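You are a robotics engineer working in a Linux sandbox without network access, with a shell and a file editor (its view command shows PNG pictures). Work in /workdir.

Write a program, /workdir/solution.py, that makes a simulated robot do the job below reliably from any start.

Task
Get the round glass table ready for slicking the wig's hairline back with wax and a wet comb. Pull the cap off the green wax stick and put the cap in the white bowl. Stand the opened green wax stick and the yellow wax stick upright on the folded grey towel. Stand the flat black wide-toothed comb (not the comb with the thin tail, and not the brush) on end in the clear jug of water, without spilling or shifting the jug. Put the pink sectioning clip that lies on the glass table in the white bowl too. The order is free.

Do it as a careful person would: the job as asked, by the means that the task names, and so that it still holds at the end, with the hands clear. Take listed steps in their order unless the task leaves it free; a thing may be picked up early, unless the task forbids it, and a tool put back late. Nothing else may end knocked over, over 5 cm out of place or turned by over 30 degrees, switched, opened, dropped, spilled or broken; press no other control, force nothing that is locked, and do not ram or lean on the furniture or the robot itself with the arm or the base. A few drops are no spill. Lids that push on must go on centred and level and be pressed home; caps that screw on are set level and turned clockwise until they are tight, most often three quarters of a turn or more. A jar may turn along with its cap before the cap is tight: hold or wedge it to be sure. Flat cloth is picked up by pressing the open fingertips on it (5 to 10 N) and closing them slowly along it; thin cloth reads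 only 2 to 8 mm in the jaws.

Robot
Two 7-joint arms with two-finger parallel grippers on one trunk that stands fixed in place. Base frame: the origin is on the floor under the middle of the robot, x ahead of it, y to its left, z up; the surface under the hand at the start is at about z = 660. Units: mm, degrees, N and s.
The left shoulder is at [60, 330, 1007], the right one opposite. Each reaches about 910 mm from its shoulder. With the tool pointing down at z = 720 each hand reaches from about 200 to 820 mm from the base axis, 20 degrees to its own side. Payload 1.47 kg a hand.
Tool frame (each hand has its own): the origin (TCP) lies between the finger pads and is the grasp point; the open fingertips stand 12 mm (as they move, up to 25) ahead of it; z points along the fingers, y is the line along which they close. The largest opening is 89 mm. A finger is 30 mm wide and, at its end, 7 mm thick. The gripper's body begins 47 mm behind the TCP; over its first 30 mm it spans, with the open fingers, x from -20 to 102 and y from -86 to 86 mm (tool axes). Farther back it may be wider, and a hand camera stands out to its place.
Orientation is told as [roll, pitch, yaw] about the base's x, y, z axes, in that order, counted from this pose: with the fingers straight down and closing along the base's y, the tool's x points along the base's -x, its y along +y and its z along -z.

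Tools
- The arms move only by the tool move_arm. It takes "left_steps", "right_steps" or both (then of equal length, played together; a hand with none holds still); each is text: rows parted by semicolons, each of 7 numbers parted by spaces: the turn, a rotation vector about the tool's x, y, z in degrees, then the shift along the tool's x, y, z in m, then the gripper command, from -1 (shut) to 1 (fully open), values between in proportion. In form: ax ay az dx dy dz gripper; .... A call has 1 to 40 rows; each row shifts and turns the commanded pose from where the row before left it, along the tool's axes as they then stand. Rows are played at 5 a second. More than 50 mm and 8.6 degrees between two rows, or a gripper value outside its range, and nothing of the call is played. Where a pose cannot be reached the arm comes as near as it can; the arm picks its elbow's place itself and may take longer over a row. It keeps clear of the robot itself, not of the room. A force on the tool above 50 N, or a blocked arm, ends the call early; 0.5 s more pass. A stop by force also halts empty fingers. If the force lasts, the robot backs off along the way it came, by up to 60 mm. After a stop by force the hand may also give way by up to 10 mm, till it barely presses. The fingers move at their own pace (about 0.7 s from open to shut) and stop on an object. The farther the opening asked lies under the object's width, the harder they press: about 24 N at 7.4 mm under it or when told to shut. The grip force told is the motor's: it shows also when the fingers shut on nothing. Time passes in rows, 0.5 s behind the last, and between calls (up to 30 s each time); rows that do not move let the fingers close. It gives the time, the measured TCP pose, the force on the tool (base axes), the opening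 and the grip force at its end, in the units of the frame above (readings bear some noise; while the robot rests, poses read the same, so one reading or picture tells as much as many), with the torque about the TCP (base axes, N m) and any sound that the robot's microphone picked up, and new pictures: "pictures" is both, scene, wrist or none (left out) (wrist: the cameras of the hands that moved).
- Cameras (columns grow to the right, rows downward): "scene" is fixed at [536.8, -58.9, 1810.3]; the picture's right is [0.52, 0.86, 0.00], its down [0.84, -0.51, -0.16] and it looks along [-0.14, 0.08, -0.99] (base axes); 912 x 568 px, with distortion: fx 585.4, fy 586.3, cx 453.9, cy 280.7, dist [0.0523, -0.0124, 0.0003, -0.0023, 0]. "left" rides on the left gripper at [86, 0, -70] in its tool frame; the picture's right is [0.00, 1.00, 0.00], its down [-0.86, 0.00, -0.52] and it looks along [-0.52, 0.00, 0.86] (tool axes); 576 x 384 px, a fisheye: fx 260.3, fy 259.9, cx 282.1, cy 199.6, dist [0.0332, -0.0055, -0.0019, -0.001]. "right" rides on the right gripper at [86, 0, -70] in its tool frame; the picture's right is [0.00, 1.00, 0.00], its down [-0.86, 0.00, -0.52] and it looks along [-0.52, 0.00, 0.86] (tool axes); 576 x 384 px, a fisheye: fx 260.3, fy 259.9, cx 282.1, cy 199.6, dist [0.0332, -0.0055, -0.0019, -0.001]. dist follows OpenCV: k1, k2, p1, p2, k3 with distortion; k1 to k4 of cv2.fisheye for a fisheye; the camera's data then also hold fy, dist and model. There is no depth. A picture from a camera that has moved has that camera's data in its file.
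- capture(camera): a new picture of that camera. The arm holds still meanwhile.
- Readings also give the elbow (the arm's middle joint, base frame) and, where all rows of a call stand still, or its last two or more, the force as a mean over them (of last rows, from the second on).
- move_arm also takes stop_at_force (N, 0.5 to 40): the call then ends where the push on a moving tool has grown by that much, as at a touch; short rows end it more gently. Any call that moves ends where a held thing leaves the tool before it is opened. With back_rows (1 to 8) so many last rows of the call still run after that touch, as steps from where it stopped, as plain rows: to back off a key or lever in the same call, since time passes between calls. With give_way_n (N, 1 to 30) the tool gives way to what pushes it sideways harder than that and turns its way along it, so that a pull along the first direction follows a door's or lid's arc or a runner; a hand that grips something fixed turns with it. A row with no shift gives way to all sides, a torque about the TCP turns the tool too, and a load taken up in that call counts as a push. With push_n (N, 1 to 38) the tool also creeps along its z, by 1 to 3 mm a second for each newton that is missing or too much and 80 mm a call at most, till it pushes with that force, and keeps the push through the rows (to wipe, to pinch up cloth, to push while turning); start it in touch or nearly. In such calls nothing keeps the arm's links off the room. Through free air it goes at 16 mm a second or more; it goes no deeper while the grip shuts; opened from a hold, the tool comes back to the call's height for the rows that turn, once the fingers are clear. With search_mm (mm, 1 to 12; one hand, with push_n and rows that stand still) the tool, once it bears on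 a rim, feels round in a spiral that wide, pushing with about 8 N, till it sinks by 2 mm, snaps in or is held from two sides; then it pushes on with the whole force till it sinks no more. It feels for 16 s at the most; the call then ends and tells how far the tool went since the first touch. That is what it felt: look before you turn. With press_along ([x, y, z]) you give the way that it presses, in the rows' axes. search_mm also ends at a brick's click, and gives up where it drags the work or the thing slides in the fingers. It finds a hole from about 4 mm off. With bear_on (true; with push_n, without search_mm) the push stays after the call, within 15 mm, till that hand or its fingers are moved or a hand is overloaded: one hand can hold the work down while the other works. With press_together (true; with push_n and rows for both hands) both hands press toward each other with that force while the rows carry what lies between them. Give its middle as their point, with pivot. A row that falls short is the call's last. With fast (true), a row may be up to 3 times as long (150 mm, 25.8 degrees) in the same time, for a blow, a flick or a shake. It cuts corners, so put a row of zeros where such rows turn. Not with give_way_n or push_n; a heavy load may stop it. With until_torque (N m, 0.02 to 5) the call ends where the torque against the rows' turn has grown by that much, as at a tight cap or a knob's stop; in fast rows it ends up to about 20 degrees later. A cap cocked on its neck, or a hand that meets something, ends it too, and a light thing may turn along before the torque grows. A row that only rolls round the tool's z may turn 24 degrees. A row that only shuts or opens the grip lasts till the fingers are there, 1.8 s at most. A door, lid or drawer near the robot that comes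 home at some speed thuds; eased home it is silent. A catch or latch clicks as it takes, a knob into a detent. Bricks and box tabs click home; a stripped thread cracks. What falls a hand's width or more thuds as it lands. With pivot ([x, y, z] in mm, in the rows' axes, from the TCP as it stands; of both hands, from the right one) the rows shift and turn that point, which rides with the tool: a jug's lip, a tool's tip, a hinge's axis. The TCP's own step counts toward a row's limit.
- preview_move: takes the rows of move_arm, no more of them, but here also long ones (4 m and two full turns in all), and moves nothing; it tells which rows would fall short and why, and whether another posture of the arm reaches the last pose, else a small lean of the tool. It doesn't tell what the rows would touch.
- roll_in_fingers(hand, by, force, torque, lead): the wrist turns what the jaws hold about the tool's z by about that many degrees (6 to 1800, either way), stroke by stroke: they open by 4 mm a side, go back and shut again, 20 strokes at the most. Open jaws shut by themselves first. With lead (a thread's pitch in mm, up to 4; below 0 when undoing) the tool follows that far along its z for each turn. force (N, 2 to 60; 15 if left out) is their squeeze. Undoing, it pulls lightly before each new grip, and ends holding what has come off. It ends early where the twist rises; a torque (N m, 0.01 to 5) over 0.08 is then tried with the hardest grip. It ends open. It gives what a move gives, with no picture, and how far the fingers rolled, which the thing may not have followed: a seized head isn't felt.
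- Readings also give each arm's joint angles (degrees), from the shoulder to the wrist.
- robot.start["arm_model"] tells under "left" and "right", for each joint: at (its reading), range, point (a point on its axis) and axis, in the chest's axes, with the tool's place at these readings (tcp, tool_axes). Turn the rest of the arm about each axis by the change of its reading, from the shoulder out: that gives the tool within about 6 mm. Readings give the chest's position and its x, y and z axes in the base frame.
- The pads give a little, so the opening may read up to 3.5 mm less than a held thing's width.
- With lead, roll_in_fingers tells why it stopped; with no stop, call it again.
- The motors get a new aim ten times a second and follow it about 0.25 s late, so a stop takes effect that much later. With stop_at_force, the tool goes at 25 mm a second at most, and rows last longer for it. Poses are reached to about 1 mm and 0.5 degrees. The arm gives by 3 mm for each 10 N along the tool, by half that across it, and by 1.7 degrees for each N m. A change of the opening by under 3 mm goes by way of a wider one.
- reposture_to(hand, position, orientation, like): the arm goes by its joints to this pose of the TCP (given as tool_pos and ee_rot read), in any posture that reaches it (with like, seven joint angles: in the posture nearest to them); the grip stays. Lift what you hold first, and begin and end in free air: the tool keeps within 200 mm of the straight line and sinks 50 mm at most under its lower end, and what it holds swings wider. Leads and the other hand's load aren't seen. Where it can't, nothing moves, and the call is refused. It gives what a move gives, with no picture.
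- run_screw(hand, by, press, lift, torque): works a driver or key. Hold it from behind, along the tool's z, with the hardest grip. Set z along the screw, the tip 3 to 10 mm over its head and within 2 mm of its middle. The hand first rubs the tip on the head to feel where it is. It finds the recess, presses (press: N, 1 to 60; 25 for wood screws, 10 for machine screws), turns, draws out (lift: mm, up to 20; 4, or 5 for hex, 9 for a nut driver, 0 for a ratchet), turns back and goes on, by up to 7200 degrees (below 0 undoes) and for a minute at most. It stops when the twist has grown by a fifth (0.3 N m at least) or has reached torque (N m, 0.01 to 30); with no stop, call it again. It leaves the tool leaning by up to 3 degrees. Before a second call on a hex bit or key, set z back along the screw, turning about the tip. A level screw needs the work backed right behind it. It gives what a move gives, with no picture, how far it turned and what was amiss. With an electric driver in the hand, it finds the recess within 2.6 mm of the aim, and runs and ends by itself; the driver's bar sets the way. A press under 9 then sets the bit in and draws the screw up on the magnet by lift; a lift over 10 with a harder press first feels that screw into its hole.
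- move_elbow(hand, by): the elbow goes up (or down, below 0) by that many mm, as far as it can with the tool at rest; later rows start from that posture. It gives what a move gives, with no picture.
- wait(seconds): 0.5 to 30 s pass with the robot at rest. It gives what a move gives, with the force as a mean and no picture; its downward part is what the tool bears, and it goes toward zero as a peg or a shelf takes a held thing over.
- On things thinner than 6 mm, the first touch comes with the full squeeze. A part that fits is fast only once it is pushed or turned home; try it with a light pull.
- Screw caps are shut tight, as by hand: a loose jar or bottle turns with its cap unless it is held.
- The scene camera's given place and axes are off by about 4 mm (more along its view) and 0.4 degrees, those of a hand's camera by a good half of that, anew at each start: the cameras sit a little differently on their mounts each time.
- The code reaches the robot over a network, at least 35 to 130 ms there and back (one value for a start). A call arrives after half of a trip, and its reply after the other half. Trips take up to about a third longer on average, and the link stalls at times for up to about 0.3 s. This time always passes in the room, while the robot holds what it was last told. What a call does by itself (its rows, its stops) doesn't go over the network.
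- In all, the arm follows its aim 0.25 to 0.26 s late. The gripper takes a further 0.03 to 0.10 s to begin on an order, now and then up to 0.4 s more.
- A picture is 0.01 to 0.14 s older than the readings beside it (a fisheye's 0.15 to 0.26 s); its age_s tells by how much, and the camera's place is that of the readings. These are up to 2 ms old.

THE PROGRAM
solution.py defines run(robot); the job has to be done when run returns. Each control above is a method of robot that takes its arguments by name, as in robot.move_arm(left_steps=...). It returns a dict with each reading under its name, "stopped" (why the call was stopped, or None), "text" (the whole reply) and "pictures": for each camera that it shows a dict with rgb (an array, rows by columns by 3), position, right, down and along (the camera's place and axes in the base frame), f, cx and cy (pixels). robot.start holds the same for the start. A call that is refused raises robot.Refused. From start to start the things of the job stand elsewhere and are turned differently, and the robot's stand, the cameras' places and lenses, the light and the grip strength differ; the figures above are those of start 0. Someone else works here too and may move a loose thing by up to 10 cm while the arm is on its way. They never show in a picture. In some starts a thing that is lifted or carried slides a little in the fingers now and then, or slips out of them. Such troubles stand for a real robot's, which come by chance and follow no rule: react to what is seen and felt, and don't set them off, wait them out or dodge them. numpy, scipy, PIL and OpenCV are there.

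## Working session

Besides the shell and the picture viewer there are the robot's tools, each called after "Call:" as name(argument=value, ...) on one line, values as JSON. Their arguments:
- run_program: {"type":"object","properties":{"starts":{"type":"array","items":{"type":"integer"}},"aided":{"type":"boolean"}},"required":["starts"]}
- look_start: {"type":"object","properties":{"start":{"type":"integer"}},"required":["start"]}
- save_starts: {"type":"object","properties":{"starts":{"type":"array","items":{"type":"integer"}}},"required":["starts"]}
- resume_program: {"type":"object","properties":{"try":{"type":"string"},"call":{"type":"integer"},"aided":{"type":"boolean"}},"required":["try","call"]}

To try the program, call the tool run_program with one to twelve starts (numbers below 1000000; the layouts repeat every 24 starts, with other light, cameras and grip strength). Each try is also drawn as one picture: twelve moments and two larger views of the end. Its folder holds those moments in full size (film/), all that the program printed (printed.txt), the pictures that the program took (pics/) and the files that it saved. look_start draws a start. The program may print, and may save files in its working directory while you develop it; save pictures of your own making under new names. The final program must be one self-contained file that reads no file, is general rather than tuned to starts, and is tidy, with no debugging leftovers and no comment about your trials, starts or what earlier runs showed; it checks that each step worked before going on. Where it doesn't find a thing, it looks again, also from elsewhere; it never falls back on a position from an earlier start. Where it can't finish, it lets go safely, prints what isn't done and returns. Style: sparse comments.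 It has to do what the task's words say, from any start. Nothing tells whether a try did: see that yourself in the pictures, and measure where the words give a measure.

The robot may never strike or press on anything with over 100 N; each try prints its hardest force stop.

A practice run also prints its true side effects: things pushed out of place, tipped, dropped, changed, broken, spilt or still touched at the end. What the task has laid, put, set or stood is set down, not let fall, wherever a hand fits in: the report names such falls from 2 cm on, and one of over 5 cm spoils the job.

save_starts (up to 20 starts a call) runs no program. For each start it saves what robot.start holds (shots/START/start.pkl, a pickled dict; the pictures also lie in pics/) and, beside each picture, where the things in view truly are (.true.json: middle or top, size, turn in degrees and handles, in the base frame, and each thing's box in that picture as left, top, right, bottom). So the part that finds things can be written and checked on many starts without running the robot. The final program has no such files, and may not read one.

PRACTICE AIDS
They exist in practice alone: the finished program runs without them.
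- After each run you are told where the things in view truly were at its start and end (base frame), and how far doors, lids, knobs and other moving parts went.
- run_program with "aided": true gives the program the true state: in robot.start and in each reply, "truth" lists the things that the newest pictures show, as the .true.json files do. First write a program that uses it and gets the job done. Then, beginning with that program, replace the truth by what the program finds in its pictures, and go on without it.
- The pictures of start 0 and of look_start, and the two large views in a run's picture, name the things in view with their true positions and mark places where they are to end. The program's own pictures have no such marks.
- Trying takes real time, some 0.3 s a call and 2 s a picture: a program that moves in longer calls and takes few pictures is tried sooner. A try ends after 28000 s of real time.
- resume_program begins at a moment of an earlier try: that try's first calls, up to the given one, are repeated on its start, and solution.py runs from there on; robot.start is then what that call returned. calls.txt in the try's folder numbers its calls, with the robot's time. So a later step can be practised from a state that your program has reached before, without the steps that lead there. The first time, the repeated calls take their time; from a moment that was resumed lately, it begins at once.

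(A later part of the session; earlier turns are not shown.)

```bash
cd /workdir && cat src/d_body.py src/e_plan.py
```

```text
# ---------------------------------------------------------------- moving the robot

HOME = np.array([-25.0, -50, 0, 145, 25, 68, 0])
RAISED = np.array([0.0, -35, 0, 115, 0, 85, 0])
CLUTTER_TOP = TABLE + 180
STILL = [[0] * 6] * 2


class Mishap(Exception):
    """A step went wrong; the job looks again and goes on from what it finds."""


def other_hand(hand):
    return HANDS[hand == "left"]


class Body:
    def __init__(self, robot):
        self.robot, self.reading = robot, robot.start
        self.arms = {hand: Arm(hand, robot.start) for hand in HANDS}
        self.aim = {hand: self.pose(hand) for hand in HANDS}
        self.opening = {hand: self.gap(hand) for hand in HANDS}

    def pose(self, hand):
        axes = Rotation.from_euler("xyz", self.reading[f"{hand}_ee_rot"], degrees=True).as_matrix()
        return frame(self.reading[f"{hand}_tool_pos"], axes @ TOOL_ZERO)

    def joints(self, hand):
        return np.array(self.reading[f"{hand}_joint angles"], float)

    def gap(self, hand):
        return self.reading[f"{hand}_finger_gap"]

    def balls(self, hand):
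        return self.arms[hand].balls(self.joints(hand), self.gap(hand))

    def room(self, things, hand, other_joints=None):
        other = other_hand(hand)
        joints = self.joints(other) if other_joints is None else other_joints
        return Room(things, self.arms, self.arms[other].balls(joints, self.gap(other)))

    def rows(self, hand, poses, pace):
        rows, now = [], self.aim[hand]
        for pose in poses:
            distance, angle = apart(now, pose)
            count = int(max(1, np.ceil(distance / pace), np.ceil(4 * angle / pace)))
            for step in between(now, pose, np.arange(1, count + 1) / count):
                change = np.linalg.inv(now) @ step
                rows.append([*Rotation.from_matrix(change[:3, :3]).as_rotvec(degrees=True), *change[:3, 3] / 1000])
                now = step
        return rows

    def steps(self, hand, rows):
        grip = np.clip(2 * self.opening[hand] / OPEN - 1, -1, 1)
        return {f"{hand}_steps": "; ".join(" ".join(f"{value:.6f}" for value in (*row, grip)) for row in rows)}

    def can_follow(self, hand, *poses):
        rows = next(rows for pace in (40, 60, 90, 140, 400) if len(rows := self.rows(hand, poses, pace)) <= 40)
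        return "fall short" not in self.robot.preview_move(**self.steps(hand, rows))["text"]

    def play(self, hand, rows, **options):
        self.reading = self.robot.move_arm(**self.steps(hand, rows), **options)
        return not self.reading["stopped"]

    def glide(self, hand, *poses, pace=30, **options):
        """Moves straight from pose to pose; tells whether it got there unhindered."""
        rows = self.rows(hand, poses, pace) + ([] if options else STILL)
        free = all(self.play(hand, rows[first:first + 40], **options) for first in range(0, len(rows), 40))
        distance, angle = apart(self.pose(hand), poses[-1])
        arrived = free and distance < 6 and angle < 2.5
        self.aim[hand] = poses[-1] if arrived and "push_n" not in options else self.pose(hand)
        return arrived

    def feel(self, hand, pose, force=3):
        """Moves gently toward a pose; tells whether the hand touched something on the way."""
        return not self.glide(hand, pose, pace=4, stop_at_force=force) and bool(self.reading["stopped"])

    def grip(self, hand, opening):
        self.opening[hand] = opening
        self.play(hand, STILL)
        return self.gap(hand)

    def route(self, hand, goal, things):
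        """The roomiest of a few joint routes to a posture."""
        arm, room, start = self.arms[hand], self.room(things, hand), self.joints(hand)
        upright = [np.r_[q[0], RAISED[1], q[2], RAISED[3], q[4:]] for q in (start, goal)]
        rated = []
        for via in ([], [HOME], [RAISED], upright[:1], upright[1:], upright, [upright[0], RAISED, upright[1]]):
            stops = [start, *via, goal]
            balls = arm.balls(np.concatenate([np.linspace(a, b, 16) for a, b in zip(stops, stops[1:])]), OPEN)
            over_clutter = (balls[..., 2] - balls[..., 3]).min() - CLUTTER_TOP
            free = min(room.clearance(balls).min(), over_clutter)
            rated.append((crowding(free - 25) + 0.3 * len(via), stops))
        return min(rated, key=lambda route: route[0])[1]

    def swing(self, hand, goal, things):
        """Takes an empty hand to a posture by its joints, in stretches short enough to foresee."""
        stops = self.route(hand, goal, things)
        for a, b in zip(stops, stops[1:]):
            count = int(np.ceil(np.abs(b - a).max() / 75)) if np.abs(b - a).max() > 6 else 0
            for joints in np.linspace(a, b, count + 1)[1:]:
                pose = self.arms[hand].tool(joints)
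                try:
                    self.reading = self.robot.reposture_to(
                        hand=hand, position=pose[:3, 3].tolist(), like=joints.tolist(),
                        orientation=Rotation.from_matrix(pose[:3, :3] @ TOOL_ZERO).as_euler("xyz", True).tolist())
                except self.robot.Refused:
                    continue
                self.aim[hand] = self.pose(hand)
                if self.reading["stopped"]:
                    raise Mishap(f"the {hand} arm was stopped on its way")
        if apart(self.pose(hand), self.arms[hand].tool(goal))[0] > 80:
            raise Mishap(f"the {hand} arm did not get to its posture")
# ---------------------------------------------------------------- grasps, goals and plans

HEADINGS = np.arange(-180.0, 180, 15)
STICKS = ("green", "yellow")
HOME_OF = {"cap": "bowl", "green": "towel", "yellow": "towel", "clip": "bowl", "comb": "jug"}
RIM = {"table": TABLE, "towel": TOWEL_TOP, "bowl": TABLE + 57, "jug": TABLE + 115}
FLOOR = TABLE + 4
CAP_SEAT = 89
UPRIGHT, LYING, LEANING = np.eye(3), ry(90), ry(-31)
SPINE = 10
Jaws = namedtuple("Jaws", "approach width least most release")
JAWS = {"green": Jaws(OPEN, 45, 40, 49, 62), "yellow": Jaws(OPEN, 45, 40, 49, 62), "cap": Jaws(74, 48, 30, 52, 55),
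        "clip": Jaws(42, 12, 7, 23, 22), "comb": Jaws(50, 24, 15, 30, 42)}
SPREAD = 66
STAND_OFF = 75
HOVER = 930
LEVELS = (760, 815, 870, 915)
COMFORTABLE, HOPELESS = 9, 70


def upright(pose):
    return pose[2, 2] > 0.94


def middle(name, pose):
    return pose[:3, 3] if name == "towel" else carried(pose, SHAPES[name][:2]).mean(-2)


def without(things, *names):
    return {name: pose for name, pose in things.items() if name not in names}


def pinch(point, axes, width):
    """The tool pose whose lowest fingertip corner just clears the surface that the point lies on."""
    lowest = 15 * abs(axes[2, 0]) - fingertip(width) * axes[2, 2]
    pads = axes[:, 2] * (fingertip(width) - 5) * [1, 1, 0]
    return frame(point - pads + (0, 0, lowest + 0.8), axes)


def around(point, axes, depth=5):
    return frame(point - depth * axes[:, 2], axes)


def grasps(name, pose):
    """Ways to take a thing, as (cost, tool pose, the thing's pose turned to suit that grasp)."""
    origin, found = pose[:3, 3], []
    if name in ("clip", "comb"):
        spots = [(0, 0, (25, 0, 0)), (0, 180, (25, 0, 0))] if name == "clip" else [
            (cost, 0, (along, -SPINE, 0)) for cost, along in ((0, 63), (5, 45), (5, 86))]
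        for (cost, end, spot), side, tilt in product(spots, (0, 180), (-30, -20, -10, 0, 10, 20, 30)):
            turned = pose @ frame(axes=rz(end))
            axes = pointing(heading_of(turned[:, 0]) + side, tilt)
            under = carried(turned, [spot])[0] - (0, 0, 3 * (name == "comb"))
            found.append((cost + hinge(abs(tilt), 22), pinch(under, axes, JAWS[name].width), turned))
    elif upright(pose):
        tilts, height = ((-15, 0, 15, 30), 24) if name == "cap" else ((0, 15, 30, 45, 60), 75)
        for heading, tilt in product(HEADINGS, tilts):
            found.append((hinge(abs(tilt - 25), 30), around(origin + (0, 0, height), pointing(heading, tilt)),
                          frame(origin, rz(heading))))
    elif name == "cap":
        spot = carried(pose, [(0, 0, 17)])[0]
        for side, tilt, shift in product((0, 90, 180, 270), range(-45, 46, 15), (0, -11, 11)):
            heading = heading_of(pose[:, 2]) + side
            tool = around(spot + rz(heading) @ (shift, 0, 5), pointing(heading, tilt), 2)
            found.append((hinge(abs(tilt), 40) + abs(shift) / 3, tool, frame(spot - (0, 0, 24), rz(heading))))
    else:
        spot = carried(pose, [(0, 0, 62)])[0] + (0, 0, 5)
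        for side, tilt in product((0, 180), range(-45, 46, 15)):
            found.append((hinge(abs(tilt), 40), around(spot, pointing(heading_of(pose[:, 2]) + side, tilt), 2), pose))
    return found


def offset_in_bowl(name, things):
    if name in things:
        offset = middle(name, things[name])[:2] - things["bowl"][:2, 3]
        if np.linalg.norm(offset) < 50:
            return offset
    return None


def table_top(things):
    """The outline round all that stands on the table, which the glass is sure to fill."""
    marks = [carried(pose, SHAPES[name][:2]) for name, pose in without(things, "towel").items()]
    marks.append(carried(things["towel"], np.array(list(product((-1, 1), (-1, 1), [0]))) * (*TOWEL_HALF, 0)))
    return cv2.convexHull(np.concatenate(marks)[:, :2].astype(np.float32))


def table_goals(name, things, room):
    """Free spots to put a thing by. A fallen stick stands up most easily with its top toward the robot."""
    outline, spots = table_top(things), []
    for x, y in product(range(250, 701, 35), range(-385, 386, 35)):
        free = room.distances(np.array([[x, y, TABLE + 30, 0]]))[0, room.names != "table"].min()
        inside = cv2.pointPolygonTest(outline, (x, y), True)
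        spots.append((hinge(100 - free, 20) + hinge(30 - inside, 8) + hinge(np.hypot(x - 480, y), 90), x, y))
    rest = frame((0, 0, 3), things[name][:3, :3]) if name == "comb" else frame()
    rests = [(0, frame(axes=rz(heading)) @ rest) for heading in HEADINGS]
    if name in STICKS and not upright(things[name]):
        rests += [(12 + hinge(abs(heading), 30), frame(axes=rz(heading + 180)) @ frame((-52, 0, 23), LYING))
                  for heading in range(-60, 61, 15)]
    found = [(cost + extra, frame((x, y, TABLE)) @ rest) for cost, x, y in sorted(spots)[:8] for extra, rest in rests]
    return [(cost + crowding(room.distances(placed(pose, load_balls(name)))[:, 1:].min() + 15), pose)
            for cost, pose in found]


def goals(name, home, things, room):
    """Poses in which a thing may be let go, as (cost, pose)."""
    centre, found = np.r_[things[HOME_OF[name]][:2, 3], FLOOR], []
    if home == "table":
        found = table_goals(name, things, room)
    elif name in STICKS:
        others = [things[n][:2, 3] for n in things if n in HOME_OF and n != name]
        for along, across in product((-70, -55, -25, 0, 25, 55, 70), (-28, 0, 28)):
            spot = np.r_[carried(things[home], [(along, across, 0)])[0, :2], TOWEL_TOP]
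            near = min(np.linalg.norm(spot[:2] - other) for other in others)
            cost = hinge(abs(abs(along) - 55), 18) + hinge(abs(across), 35) + hinge(110 - near, 15)
            found += [(cost, frame(spot, rz(heading))) for heading in HEADINGS if cost < 12]
    elif name == "cap":
        taken = offset_in_bowl("clip", things)
        for heading, side, lean in product(HEADINGS, (-1, 1), (-15, 0, 15)):
            offset = rz(heading)[:, 0] * side * 13
            cost = hinge(abs(lean), 25) + (0 if taken is None else hinge(offset[:2] @ taken + 220, 50))
            found.append((cost, frame(centre + offset + (0, 0, abs(lean) / 2.4), rz(heading) @ ry(lean))))
    elif name == "clip":
        taken = offset_in_bowl("cap", things)
        for heading, side in product(HEADINGS, (-1, 1)):
            along, across = rz(heading).T[:2]
            aside = 18 if taken is None else np.clip(32 + side * across[:2] @ taken, 18, 45)
            chord = np.sqrt(42 ** 2 - (min(aside, 28) + 7) ** 2)
            foot = centre + side * min(aside, 28) * across - along * (chord - 10)
            found.append((hinge(aside - 18, 5), frame(foot, rz(heading) @ ry(-42)) @ frame((55, 0, 0))))
    else:
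        for heading, lean in product(HEADINGS, (10, -10)):
            foot = centre + rz(heading)[:, 0] * lean * 0.9
            found.append((0, frame(foot, rz(heading) @ ry(lean - 90)) @ frame((105, 0, 0))))
    return found


def on_towel(spot, things, margin=0):
    local = (spot - things["towel"][:2, 3]) @ things["towel"][:2, :2]
    return (np.abs(local) < np.subtract(TOWEL_HALF, margin)).all(-1)


def level_under(spot, things):
    return TOWEL_TOP if "towel" in things and on_towel(spot, things) else TABLE


def at_level(name, tool, held, level):
    """The tool raised until the lowest part of what it holds is at that level."""
    ends = carried(tool @ held, SHAPES[name][:2])
    return raised(tool, np.maximum(level + SHAPES[name][2] - ends[..., 2].min(-1), 0))


def hover_over(tool):
    return raised(tool, np.maximum(HOVER - tool[..., 2, 3], 30))


def leaving(home, tool):
    return raised(tool, 70) if home == "bowl" else backed(tool, STAND_OFF)


def approach_legs(tool, gap, touching=()):
    stand_off = backed(tool, STAND_OFF)
    return [Leg(tool, gap, touching, steps=1), Leg(stand_off, gap, touching), Leg(hover_over(stand_off), gap)]


def supports(name, things):
    """What the thing rests on, which the fingers may have to touch."""
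    return ("towel",) if on_towel(things[name][:2, 3], things) else ()


def rate_carries(name, home, arm, room, things, q, held, spent, limit=900):
    """Pairs the postures q, holding the thing, with goals; gives (cost, index of q, tool goal, level)."""
    goal_cost, goal = map(np.array, zip(*goals(name, home, things, room)))
    jaws, levels = JAWS[name], np.array([level for level in LEVELS if level > RIM[home] + 30])
    within = (home, *(n for n in ("cap", "clip") if home == "bowl" and offset_in_bowl(n, things) is not None))
    _, first, kind = np.unique(held.round(2) + 0, axis=0, return_index=True, return_inverse=True)
    tool = goal[None] @ np.linalg.inv(held[first])[:, None]
    wrist = tool[..., :3, 3] - 247 * tool[..., :3, 2] - arm.shoulder
    guess = (goal_cost + hinge(tool[..., 2, 2] + 0.45, 0.25)
             + [crowding(room.clearance(placed(tools, hand_balls(jaws.release)), within)) for tools in tool]
             + hinge(np.linalg.norm(wrist, axis=-1) - 620, 25)
             + hinge(np.abs(wrap(heading_of(tool[..., 0]) - heading_of(wrist))) - 70, 60))
    guess = (spent[:, None] + guess[kind])[..., None] + hinge(levels - levels[0], 90)
    luck = np.random.default_rng(0).exponential(2.5, guess.shape)
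    i, j, k = np.unravel_index(np.argsort((guess + luck).ravel())[:limit], guess.shape)
    tool, held, level = tool[kind[i], j], held[i], levels[k]
    away = leaving(home, tool)
    cost, _ = rate(arm, room, q[i], [
        Leg(at_level(name, arm.tool(q[i]), held, level), jaws.width, supports(name, things)),
        Leg(at_level(name, tool, held, level), jaws.width, load=placed(held, load_balls(name)), steps=8),
        Leg(tool, jaws.release, within),
        Leg(away, jaws.release, within, steps=2),
        Leg(hover_over(away), jaws.release, steps=2)])
    return cost + spent[i] + goal_cost[j] + hinge(level - levels[0], 90), i, tool, level


@dataclass
class Plan:
    cost: float = np.inf
    hand: str = None
    tool: np.ndarray = None
    hover: np.ndarray = None
    held: np.ndarray = None
    home: str = None
    holder: "Plan" = None
    slide: np.ndarray = None


def cheapest(plans):
    return min(plans, key=lambda plan: plan.cost, default=Plan())


def starts(arm, room, options, gap, touching=()):
    """The best postures for grasps, as (cost, index of the grasp, posture there, posture hovering)."""
    found = [(cost + strain, index, q) for index, (cost, tool, _) in enumerate(options)
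             for strain, q in good_postures(arm, room, tool, gap, touching)]
    if not found:
        return [np.empty(0)] * 4
    _, index, q = map(np.array, zip(*sorted(found, key=lambda entry: entry[0])[:300]))
    cost, hover = rate(arm, room, q, approach_legs(np.array([options[i][1] for i in index]), gap, touching))
    cost += np.array([options[i][0] for i in index])
    return [values[cost < HOPELESS] for values in (cost, index, q, hover)]


def under_plate(name, pose):
    balls = placed(pose, load_balls(name))
    return (balls[..., 0] - balls[..., 3]).min(-1) < PLATE_HALF[0] + 12


def warned(options, hand, failures):
    """Makes grasps dearer that are like ones which went wrong."""
    for cost, tool, held in options:
        for failed_hand, failed in failures:
            distance, angle = apart(tool, failed)
            cost += COMFORTABLE * (distance < 14 and angle < 45) * (1 + (failed_hand == hand and angle < 8))
        yield cost, tool, held


def plan_transfer(body, name, home, things, failures=()):
    plans = []
    for hand, arm in () if under_plate(name, things[name]) else body.arms.items():
        room = body.room(without(things, name), hand, HOME)
        options = list(warned(grasps(name, things[name]), hand, failures))
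        cost, index, q, hover = starts(arm, room, options, JAWS[name].approach, supports(name, things))
        if len(cost):
            held = np.array([np.linalg.inv(options[i][1]) @ options[i][2] for i in index])
            total, i, _, _ = rate_carries(name, home, arm, room, things, q, held, cost)
            best = i[total.argmin()]
            plans.append(Plan(total.min(), hand, options[index[best]][1], hover[best], held[best], home))
    return cheapest(plans)


def pull_legs(tool):
    clear = raised(tool, 45)
    aside = raised(clear, 15)
    aside[..., :2, 3] += 90 * tool[..., :2, 0] / np.linalg.norm(tool[..., :2, 0], axis=-1, keepdims=True)
    return [Leg(clear, 49, steps=1), Leg(aside, 49, steps=2)]


def plan_uncapping(body, things, failures):
    """One hand holds the stick low from one side while the other takes the cap from the opposite side."""
    foot, rest, holders, plans = things["green"][:3, 3], without(things, "green", "cap"), [], []
    holds = [(0, around(foot + (0, 0, 60), pointing(heading, tilt), 7), None)
             for heading, tilt in product(HEADINGS, (72, 80))]
    for hand in HANDS:
        options = list(warned(holds, hand, failures))
        cost, index, q, hover = starts(body.arms[hand], body.room(rest, hand, HOME), options, OPEN)
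        unlike = {}
        for i in np.argsort(cost):
            unlike.setdefault(round(heading_of(holds[index[i]][1][:, 2])), i)
        holders += [(Plan(cost[i], hand, holds[index[i]][1], hover[i]), q[i], heading) for heading, i in unlike.items()]
    for holder, holding, heading in sorted(holders, key=lambda entry: entry[0].cost):
        if holder.cost > cheapest(plans).cost - 3:
            break
        hand = other_hand(holder.hand)
        arm, room = body.arms[hand], body.room(rest, hand, holding)
        cap = frame(foot + (0, 0, CAP_SEAT), rz(heading))
        options = [(hinge(-30 - tilt, 10), around(cap[:3, 3] + (0, 0, 24), pointing(heading, tilt)), cap)
                   for tilt in (-30, -40)]
        cost, index, q, hover = starts(arm, room, options, JAWS["cap"].approach)
        if len(cost):
            tools = np.array([options[i][1] for i in index])
            pulling, q = rate(arm, room, q, pull_legs(tools))
            held = np.linalg.inv(tools) @ cap
            total, i, _, _ = rate_carries("cap", "bowl", arm, body.room(without(things, "cap"), hand, HOME), things,
                                          q, held, holder.cost + cost + pulling, limit=250)
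            best = i[total.argmin()]
            plans.append(Plan(total.min(), hand, tools[best], hover[best], held[best], "bowl", holder))
    return cheapest(plans)


def slides(body, things):
    """Where the comb can be slid to, as (cost, its pose there, its turn), the most promising first."""
    comb, outline, room = things["comb"], table_top(things), body.room(without(things, "comb"), "left", HOME)
    moves = np.array(list(product(range(-150, 151, 25), range(-150, 151, 25), range(-90, 91, 15))), float)
    ends = frame(comb[:3, 3] + moves * (1, 1, 0), rz(moves[:, 2]) @ comb[:3, :3])
    lying = placed(np.array(between(comb, ends, np.linspace(0, 1, 6))), load_balls("comb"))
    free = room.distances(lying)[..., ~np.isin(room.names, ("table", "plate"))].min((-1, -2))
    inside = [min(cv2.pointPolygonTest(outline, tuple(tip), True) for tip in tips) for tips in lying[-1, :, ::3, :2]]
    keep = (free.min(0) > min(12, free[0, 0] - 1)) & (np.array(inside) > -25) & (np.abs(moves).sum(1) > 35)
    keep &= ~under_plate("comb", frame((-10, 0, 0)) @ ends)
    ends, moves = ends[keep], moves[keep]
    takes = [np.linalg.inv(comb) @ tool for cost, tool, _ in grasps("comb", comb) if cost < 1]
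    space = np.max([room.clearance(placed(ends @ take, hand_balls(JAWS["comb"].approach))) for take in takes], 0)
    cost = crowding(space - 15) + hinge(np.hypot(*moves.T[:2]), 120) + hinge(np.abs(moves[:, 2]), 60)
    order = np.argsort(cost)
    return cost[order], ends[order], moves[order, 2]


def plan_sliding(body, things, failures):
    """Presses the comb with both fingertips and slides it to where a hand can take it to the jug."""
    comb, presses, tried, plans = things["comb"], [], [], []
    for along, side, tilt in product((-55, -25, 0, 25, 55), (-90, 90), (-35, -22, -10, 10, 22, 35)):
        axes = pointing(heading_of(comb[:, 0]) + side, tilt)
        corner = axes @ (-14 * np.sign(tilt), 0, fingertip(SPREAD))
        spot = carried(comb, [(along, -SPINE, 0)])[0] + (0, 0, 3)
        presses.append((hinge(abs(tilt), 30) + hinge(abs(along), 45), frame(spot - corner, axes), None))
    rooms = {hand: body.room(without(things, "comb"), hand, HOME) for hand in HANDS}
    begun = {hand: starts(body.arms[hand], rooms[hand], list(warned(presses, hand, failures)), SPREAD) for hand in HANDS}
    for promise, end, angle in zip(*slides(body, things)):
        if len(tried) == 5 or promise > cheapest(plans).cost - COMFORTABLE:
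            break
        if any(abs(angle - other) < 40 and apart(end, pose)[0] < 90 for other, pose in tried):
            continue
        tried.append((angle, end))
        later = plan_transfer(body, "comb", "jug", {**things, "comb": end}).cost
        for hand, (cost, index, q, hover) in begun.items():
            if len(cost):
                tools = np.array([presses[i][1] for i in index])
                slid = end @ np.linalg.inv(comb) @ tools
                legs = [Leg(slid, SPREAD, steps=5), *approach_legs(slid, SPREAD)[1:]]
                total = rate(body.arms[hand], rooms[hand], q, legs)[0] + cost + later
                k = total.argmin()
                plans.append(Plan(total[k], hand, tools[k], hover[k], slide=slid[k]))
    return cheapest(plans)
```

```bash
cd /workdir && cat src/g_job.py
```

```text
# ---------------------------------------------------------------- the job

WORDING = {"cap": "the cap is not in the bowl", "green": "the opened green stick does not stand on the towel",
           "yellow": "the yellow stick does not stand on the towel", "clip": "the clip is not in the bowl",
           "comb": "the comb does not stand in the jug"}
ROUNDS = 18


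def is_done(name, things):
    if name not in things or HOME_OF[name] not in things:
        return False
    pose = things[name]
    if name in STICKS:
        return is_open(name, things) and upright(pose) and on_towel(pose[:2, 3], things, margin=25)
    if name == "comb":
        return abs(pose[2, 0]) > 0.7 and np.linalg.norm(pose[:2, 3] - things["jug"][:2, 3]) < 60
    return offset_in_bowl(name, things) is not None


class Job:
    def __init__(self, robot):
        self.body = Body(robot)
        self.eyes = Eyes(self.body)
        self.things = self.eyes.things
        self.failures = []

    def run(self):
        for rounds_left in range(ROUNDS, -1, -1):
            plan = Plan()
            try:
                self.clear_away()
                self.eyes.survey()
                name, plan = self.next_step() if rounds_left else (None, plan)
                if name is None:
                    break
                if plan.holder:
                    self.uncap(plan)
                elif plan.slide is not None:
                    self.slide(plan)
                else:
                    self.transfer(name, plan)
            except (Mishap, self.body.robot.Refused) as trouble:
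                print(f"Looking again: {trouble}.")
                if plan.hand:
                    self.failures.append(((plan.holder or plan).hand, (plan.holder or plan).tool))
        undone = [WORDING[name] for name in HOME_OF if not is_done(name, self.things)]
        print("Not done: " + "; ".join(undone) + "." if undone else "Done.")

    def next_step(self):
        """The first open step that the arms can do comfortably, or else the least awkward one."""
        things, options = self.things, []
        if not all(home in things for home in HOME_OF.values()):
            return None, None
        for name in HOME_OF:
            if name in things and not is_done(name, things):
                options.append((name, self.plan(name)))
                if options[-1][1].cost < COMFORTABLE:
                    break
        name, plan = min(options, key=lambda option: option[1].cost, default=(None, Plan()))
        return (name, plan) if plan.cost < HOPELESS else (None, None)

    def plan(self, name):
        body, things, failures = self.body, self.things, self.failures
        if name in ("cap", "green") and capped(things):
            if upright(things["green"]):
                return plan_uncapping(body, things, failures) if name == "cap" else Plan()
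            return plan_transfer(body, name, "table", without(things, "cap"), failures) if name == "green" else Plan()
        plan = plan_transfer(body, name, HOME_OF[name], things, failures)
        if name == "comb" and plan.cost > 2 * COMFORTABLE:
            detour = plan_sliding(body, things, failures)
            detour.cost += COMFORTABLE
            return cheapest([plan, detour])
        if plan.cost > HOPELESS / 2:
            detour = plan_transfer(body, name, "table", things, failures)
            detour.cost += HOPELESS / 2
            return cheapest([plan, detour])
        return plan

    def withdraw(self, hand):
        body = self.body
        tool = body.aim[hand]
        if tool[2, 3] < HOVER - 40:
            exits = np.array([backed(tool, STAND_OFF), raised(tool, 70)])
            cost, _ = rate(body.arms[hand], body.room({}, hand), np.array([body.joints(hand)] * 2),
                           [Leg(exits, OPEN), Leg(hover_over(exits), OPEN)])
            way_out = exits[int(cost[0] > cost[1] + COMFORTABLE)]
            body.glide(hand, way_out, hover_over(way_out), pace=20)

    def park(self, hand):
        self.withdraw(hand)
        self.body.swing(hand, HOME, self.things)

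    def clear_away(self):
        for hand in sorted(HANDS, key=lambda hand: -self.body.aim[hand][2, 3]):
            self.park(hand)
            if self.body.gap(hand) < OPEN - 5:
                self.body.grip(hand, OPEN)

    def move(self, hand, *poses, **options):
        if not self.body.glide(hand, *poses, **options):
            raise Mishap(self.body.reading["stopped"] or f"the {hand} hand fell short of its aim")

    def approach(self, name, plan, opening):
        """Brings the hand close to the thing, looking on the way; gives the tool pose to end in."""
        body, hand, tool = self.body, plan.hand, plan.tool
        ignoring = (name,) if is_open(name, self.things) else (name, "cap")
        body.grip(hand, opening)
        body.swing(hand, plan.hover, self.things)
        for stop in range(3):
            stops = hover_over(backed(tool, STAND_OFF)), backed(tool, STAND_OFF), backed(tool, 35), tool
            if stop == 0 and not body.can_follow(hand, *stops):
                raise Mishap(f"the {name} cannot be reached that way")
            self.move(hand, stops[stop], pace=(30, 30, 12)[stop])
            before = self.things[name]
            self.eyes.look(hand, name)
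            if name not in self.things:
                raise Mishap(f"the {name} is not where it was")
            motion, size = displacement(name, before, self.things[name])
            if size > 30:
                raise Mishap(f"the {name} has moved")
            tool = motion @ tool
            touching = supports(name, self.things)
            cost, _ = rate(body.arms[hand], body.room(without(self.things, *ignoring), hand), body.joints(hand)[None],
                           [Leg(backed(tool, 35 if stop == 2 else STAND_OFF)[None], opening, touching),
                            Leg(tool[None], opening, touching)])
            if cost[0] > plan.cost + 2 * COMFORTABLE:
                raise Mishap(f"something is in the way to the {name}")
        self.move(hand, backed(tool, 35))
        return tool

    def close_on(self, name, hand):
        jaws = JAWS[name]
        if not jaws.least < self.body.grip(hand, 0) < jaws.most:
            self.body.grip(hand, jaws.approach)
            raise Mishap(f"the fingers missed the {name}")

    def reach_down(self, hand, tool):
        """Lowers the fingertips until they touch, which should be at the given pose."""
        body = self.body
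        self.move(hand, raised(tool, 7), pace=5, stop_at_force=4)
        if not body.feel(hand, raised(tool, -10)) or abs(body.pose(hand)[2, 3] - tool[2, 3]) > 3.5:
            raise Mishap("the fingertips did not touch where they should")
        return raised(tool, body.pose(hand)[2, 3] - tool[2, 3])

    def transfer(self, name, plan):
        hand, jaws = plan.hand, JAWS[name]
        tool = self.approach(name, plan, jaws.approach)
        if name in ("clip", "comb"):
            sinking = (fingertip(jaws.approach) - fingertip(jaws.width)) * tool[2, 2] + 0.8
            self.move(hand, raised(self.reach_down(hand, raised(tool, -sinking)), sinking))
        else:
            self.move(hand, tool, pace=5, stop_at_force=4)
        self.close_on(name, hand)
        self.deliver(name, plan)

    def uncap(self, plan):
        body, holder = self.body, plan.holder
        hold = self.approach("green", holder, OPEN)
        self.move(holder.hand, hold, pace=5, stop_at_force=4)
        self.close_on("green", holder.hand)
        plan.tool = hold @ np.linalg.inv(holder.tool) @ plan.tool
        try:
            body.grip(plan.hand, JAWS["cap"].approach)
            body.swing(plan.hand, plan.hover, without(self.things, "green", "cap"))
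            self.move(plan.hand, hover_over(backed(plan.tool, STAND_OFF)), backed(plan.tool, 45))
            self.move(plan.hand, plan.tool, pace=5, stop_at_force=4)
            self.close_on("cap", plan.hand)
            clear, aside = (leg.end for leg in pull_legs(plan.tool))
            if not body.glide(plan.hand, raised(plan.tool, 12), clear, pace=5) or not self.holds("cap", plan.hand):
                body.grip(plan.hand, JAWS["cap"].approach)
                raise Mishap("the cap did not come off in the fingers")
            body.glide(plan.hand, aside)
        finally:
            body.grip(holder.hand, OPEN)
        self.park(holder.hand)
        self.deliver("cap", plan)

    def slide(self, plan):
        body, hand = self.body, plan.hand
        pressed = self.reach_down(hand, self.approach("comb", plan, SPREAD))
        body.glide(hand, pressed, pressed, push_n=4)
        body.glide(hand, raised(plan.slide, body.aim[hand][2, 3] - plan.slide[2, 3]), pace=6, push_n=4)
        self.eyes.expect("comb", body.pose(hand) @ np.linalg.inv(pressed) @ self.things["comb"])
        body.glide(hand, raised(body.aim[hand], 15), pace=8)

    def holds(self, name, hand):
        return self.body.gap(hand) > JAWS[name].least - 3

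    def carry(self, name, hand, *poses):
        self.eyes.expect(name, None)
        arrived = self.body.glide(hand, *poses, pace=22)
        if not self.holds(name, hand):
            raise Mishap(f"the {name} slipped out of the fingers")
        return arrived

    def way_to(self, name, hand, held, home, things):
        """The best way to a goal that the arm can really follow, as (lifted, over the goal, at the goal)."""
        body = self.body
        cost, _, tools, levels = rate_carries(name, home, body.arms[hand], body.room(without(things, name), hand),
                                              things, body.joints(hand)[None], held[None], np.zeros(1), 500)
        for _ in range(12):
            k = cost.argmin()
            way = at_level(name, body.aim[hand], held, levels[k]), at_level(name, tools[k], held, levels[k]), tools[k]
            if cost[k] > HOPELESS:
                break
            if body.can_follow(hand, *way, leaving(home, tools[k])):
                return way
            cost += COMFORTABLE * np.exp(-apart(tools[k], tools)[1] / 30) + HOPELESS * (np.arange(len(cost)) == k)
        return None

    def deliver(self, name, plan):
        """Sets what the hand holds down at its goal; failing that, on a free part of the table."""
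        body, hand, held = self.body, plan.hand, plan.held
        known = {**self.things, name: body.aim[hand] @ held}
        for home in [plan.home] * 3 + ["table"] * 2:
            known.update(self.things)
            way = self.way_to(name, hand, held, home, known)
            if not way or not self.carry(name, hand, *way[:2]):
                continue
            tool = way[2]
            if home != "table":
                self.eyes.look(hand, home, carrying=(name, body.pose(hand) @ held))
                if home not in self.things:
                    continue
                motion, size = displacement(home, known[home], self.things[home])
                if size > 12:
                    continue
                tool = motion @ tool
            if self.set_down(name, hand, held, home, tool):
                if home != plan.home:
                    raise Mishap(f"the {name} was put on the table for another try")
                return
            self.carry(name, hand, way[1])
        body.feel(hand, raised(body.aim[hand], TABLE - body.aim[hand][2, 3]))
        self.let_go(name, hand, "table")
        raise Mishap(f"the {name} had to be put down where it was")

    def set_down(self, name, hand, held, home, tool):
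        body = self.body
        self.carry(name, hand, raised(tool, max(body.aim[hand][2, 3] - tool[2, 3], 0)),
                   at_level(name, tool, held, RIM[home] + 25))
        touched = body.feel(hand, raised(tool, -25), force=2.5)
        if not self.holds(name, hand):
            raise Mishap(f"the {name} slipped out of the fingers")
        if not touched or body.pose(hand)[2, 3] - tool[2, 3] > (35 if home == "bowl" else 25):
            return False
        self.eyes.expect(name, tool @ held)
        self.let_go(name, hand, home)
        return True

    def let_go(self, name, hand, home):
        self.body.grip(hand, JAWS[name].release)
        away = leaving(home, self.body.aim[hand])
        self.body.glide(hand, away, pace=8)
        self.body.glide(hand, hover_over(away))


def run(robot):
    Job(robot).run()
```

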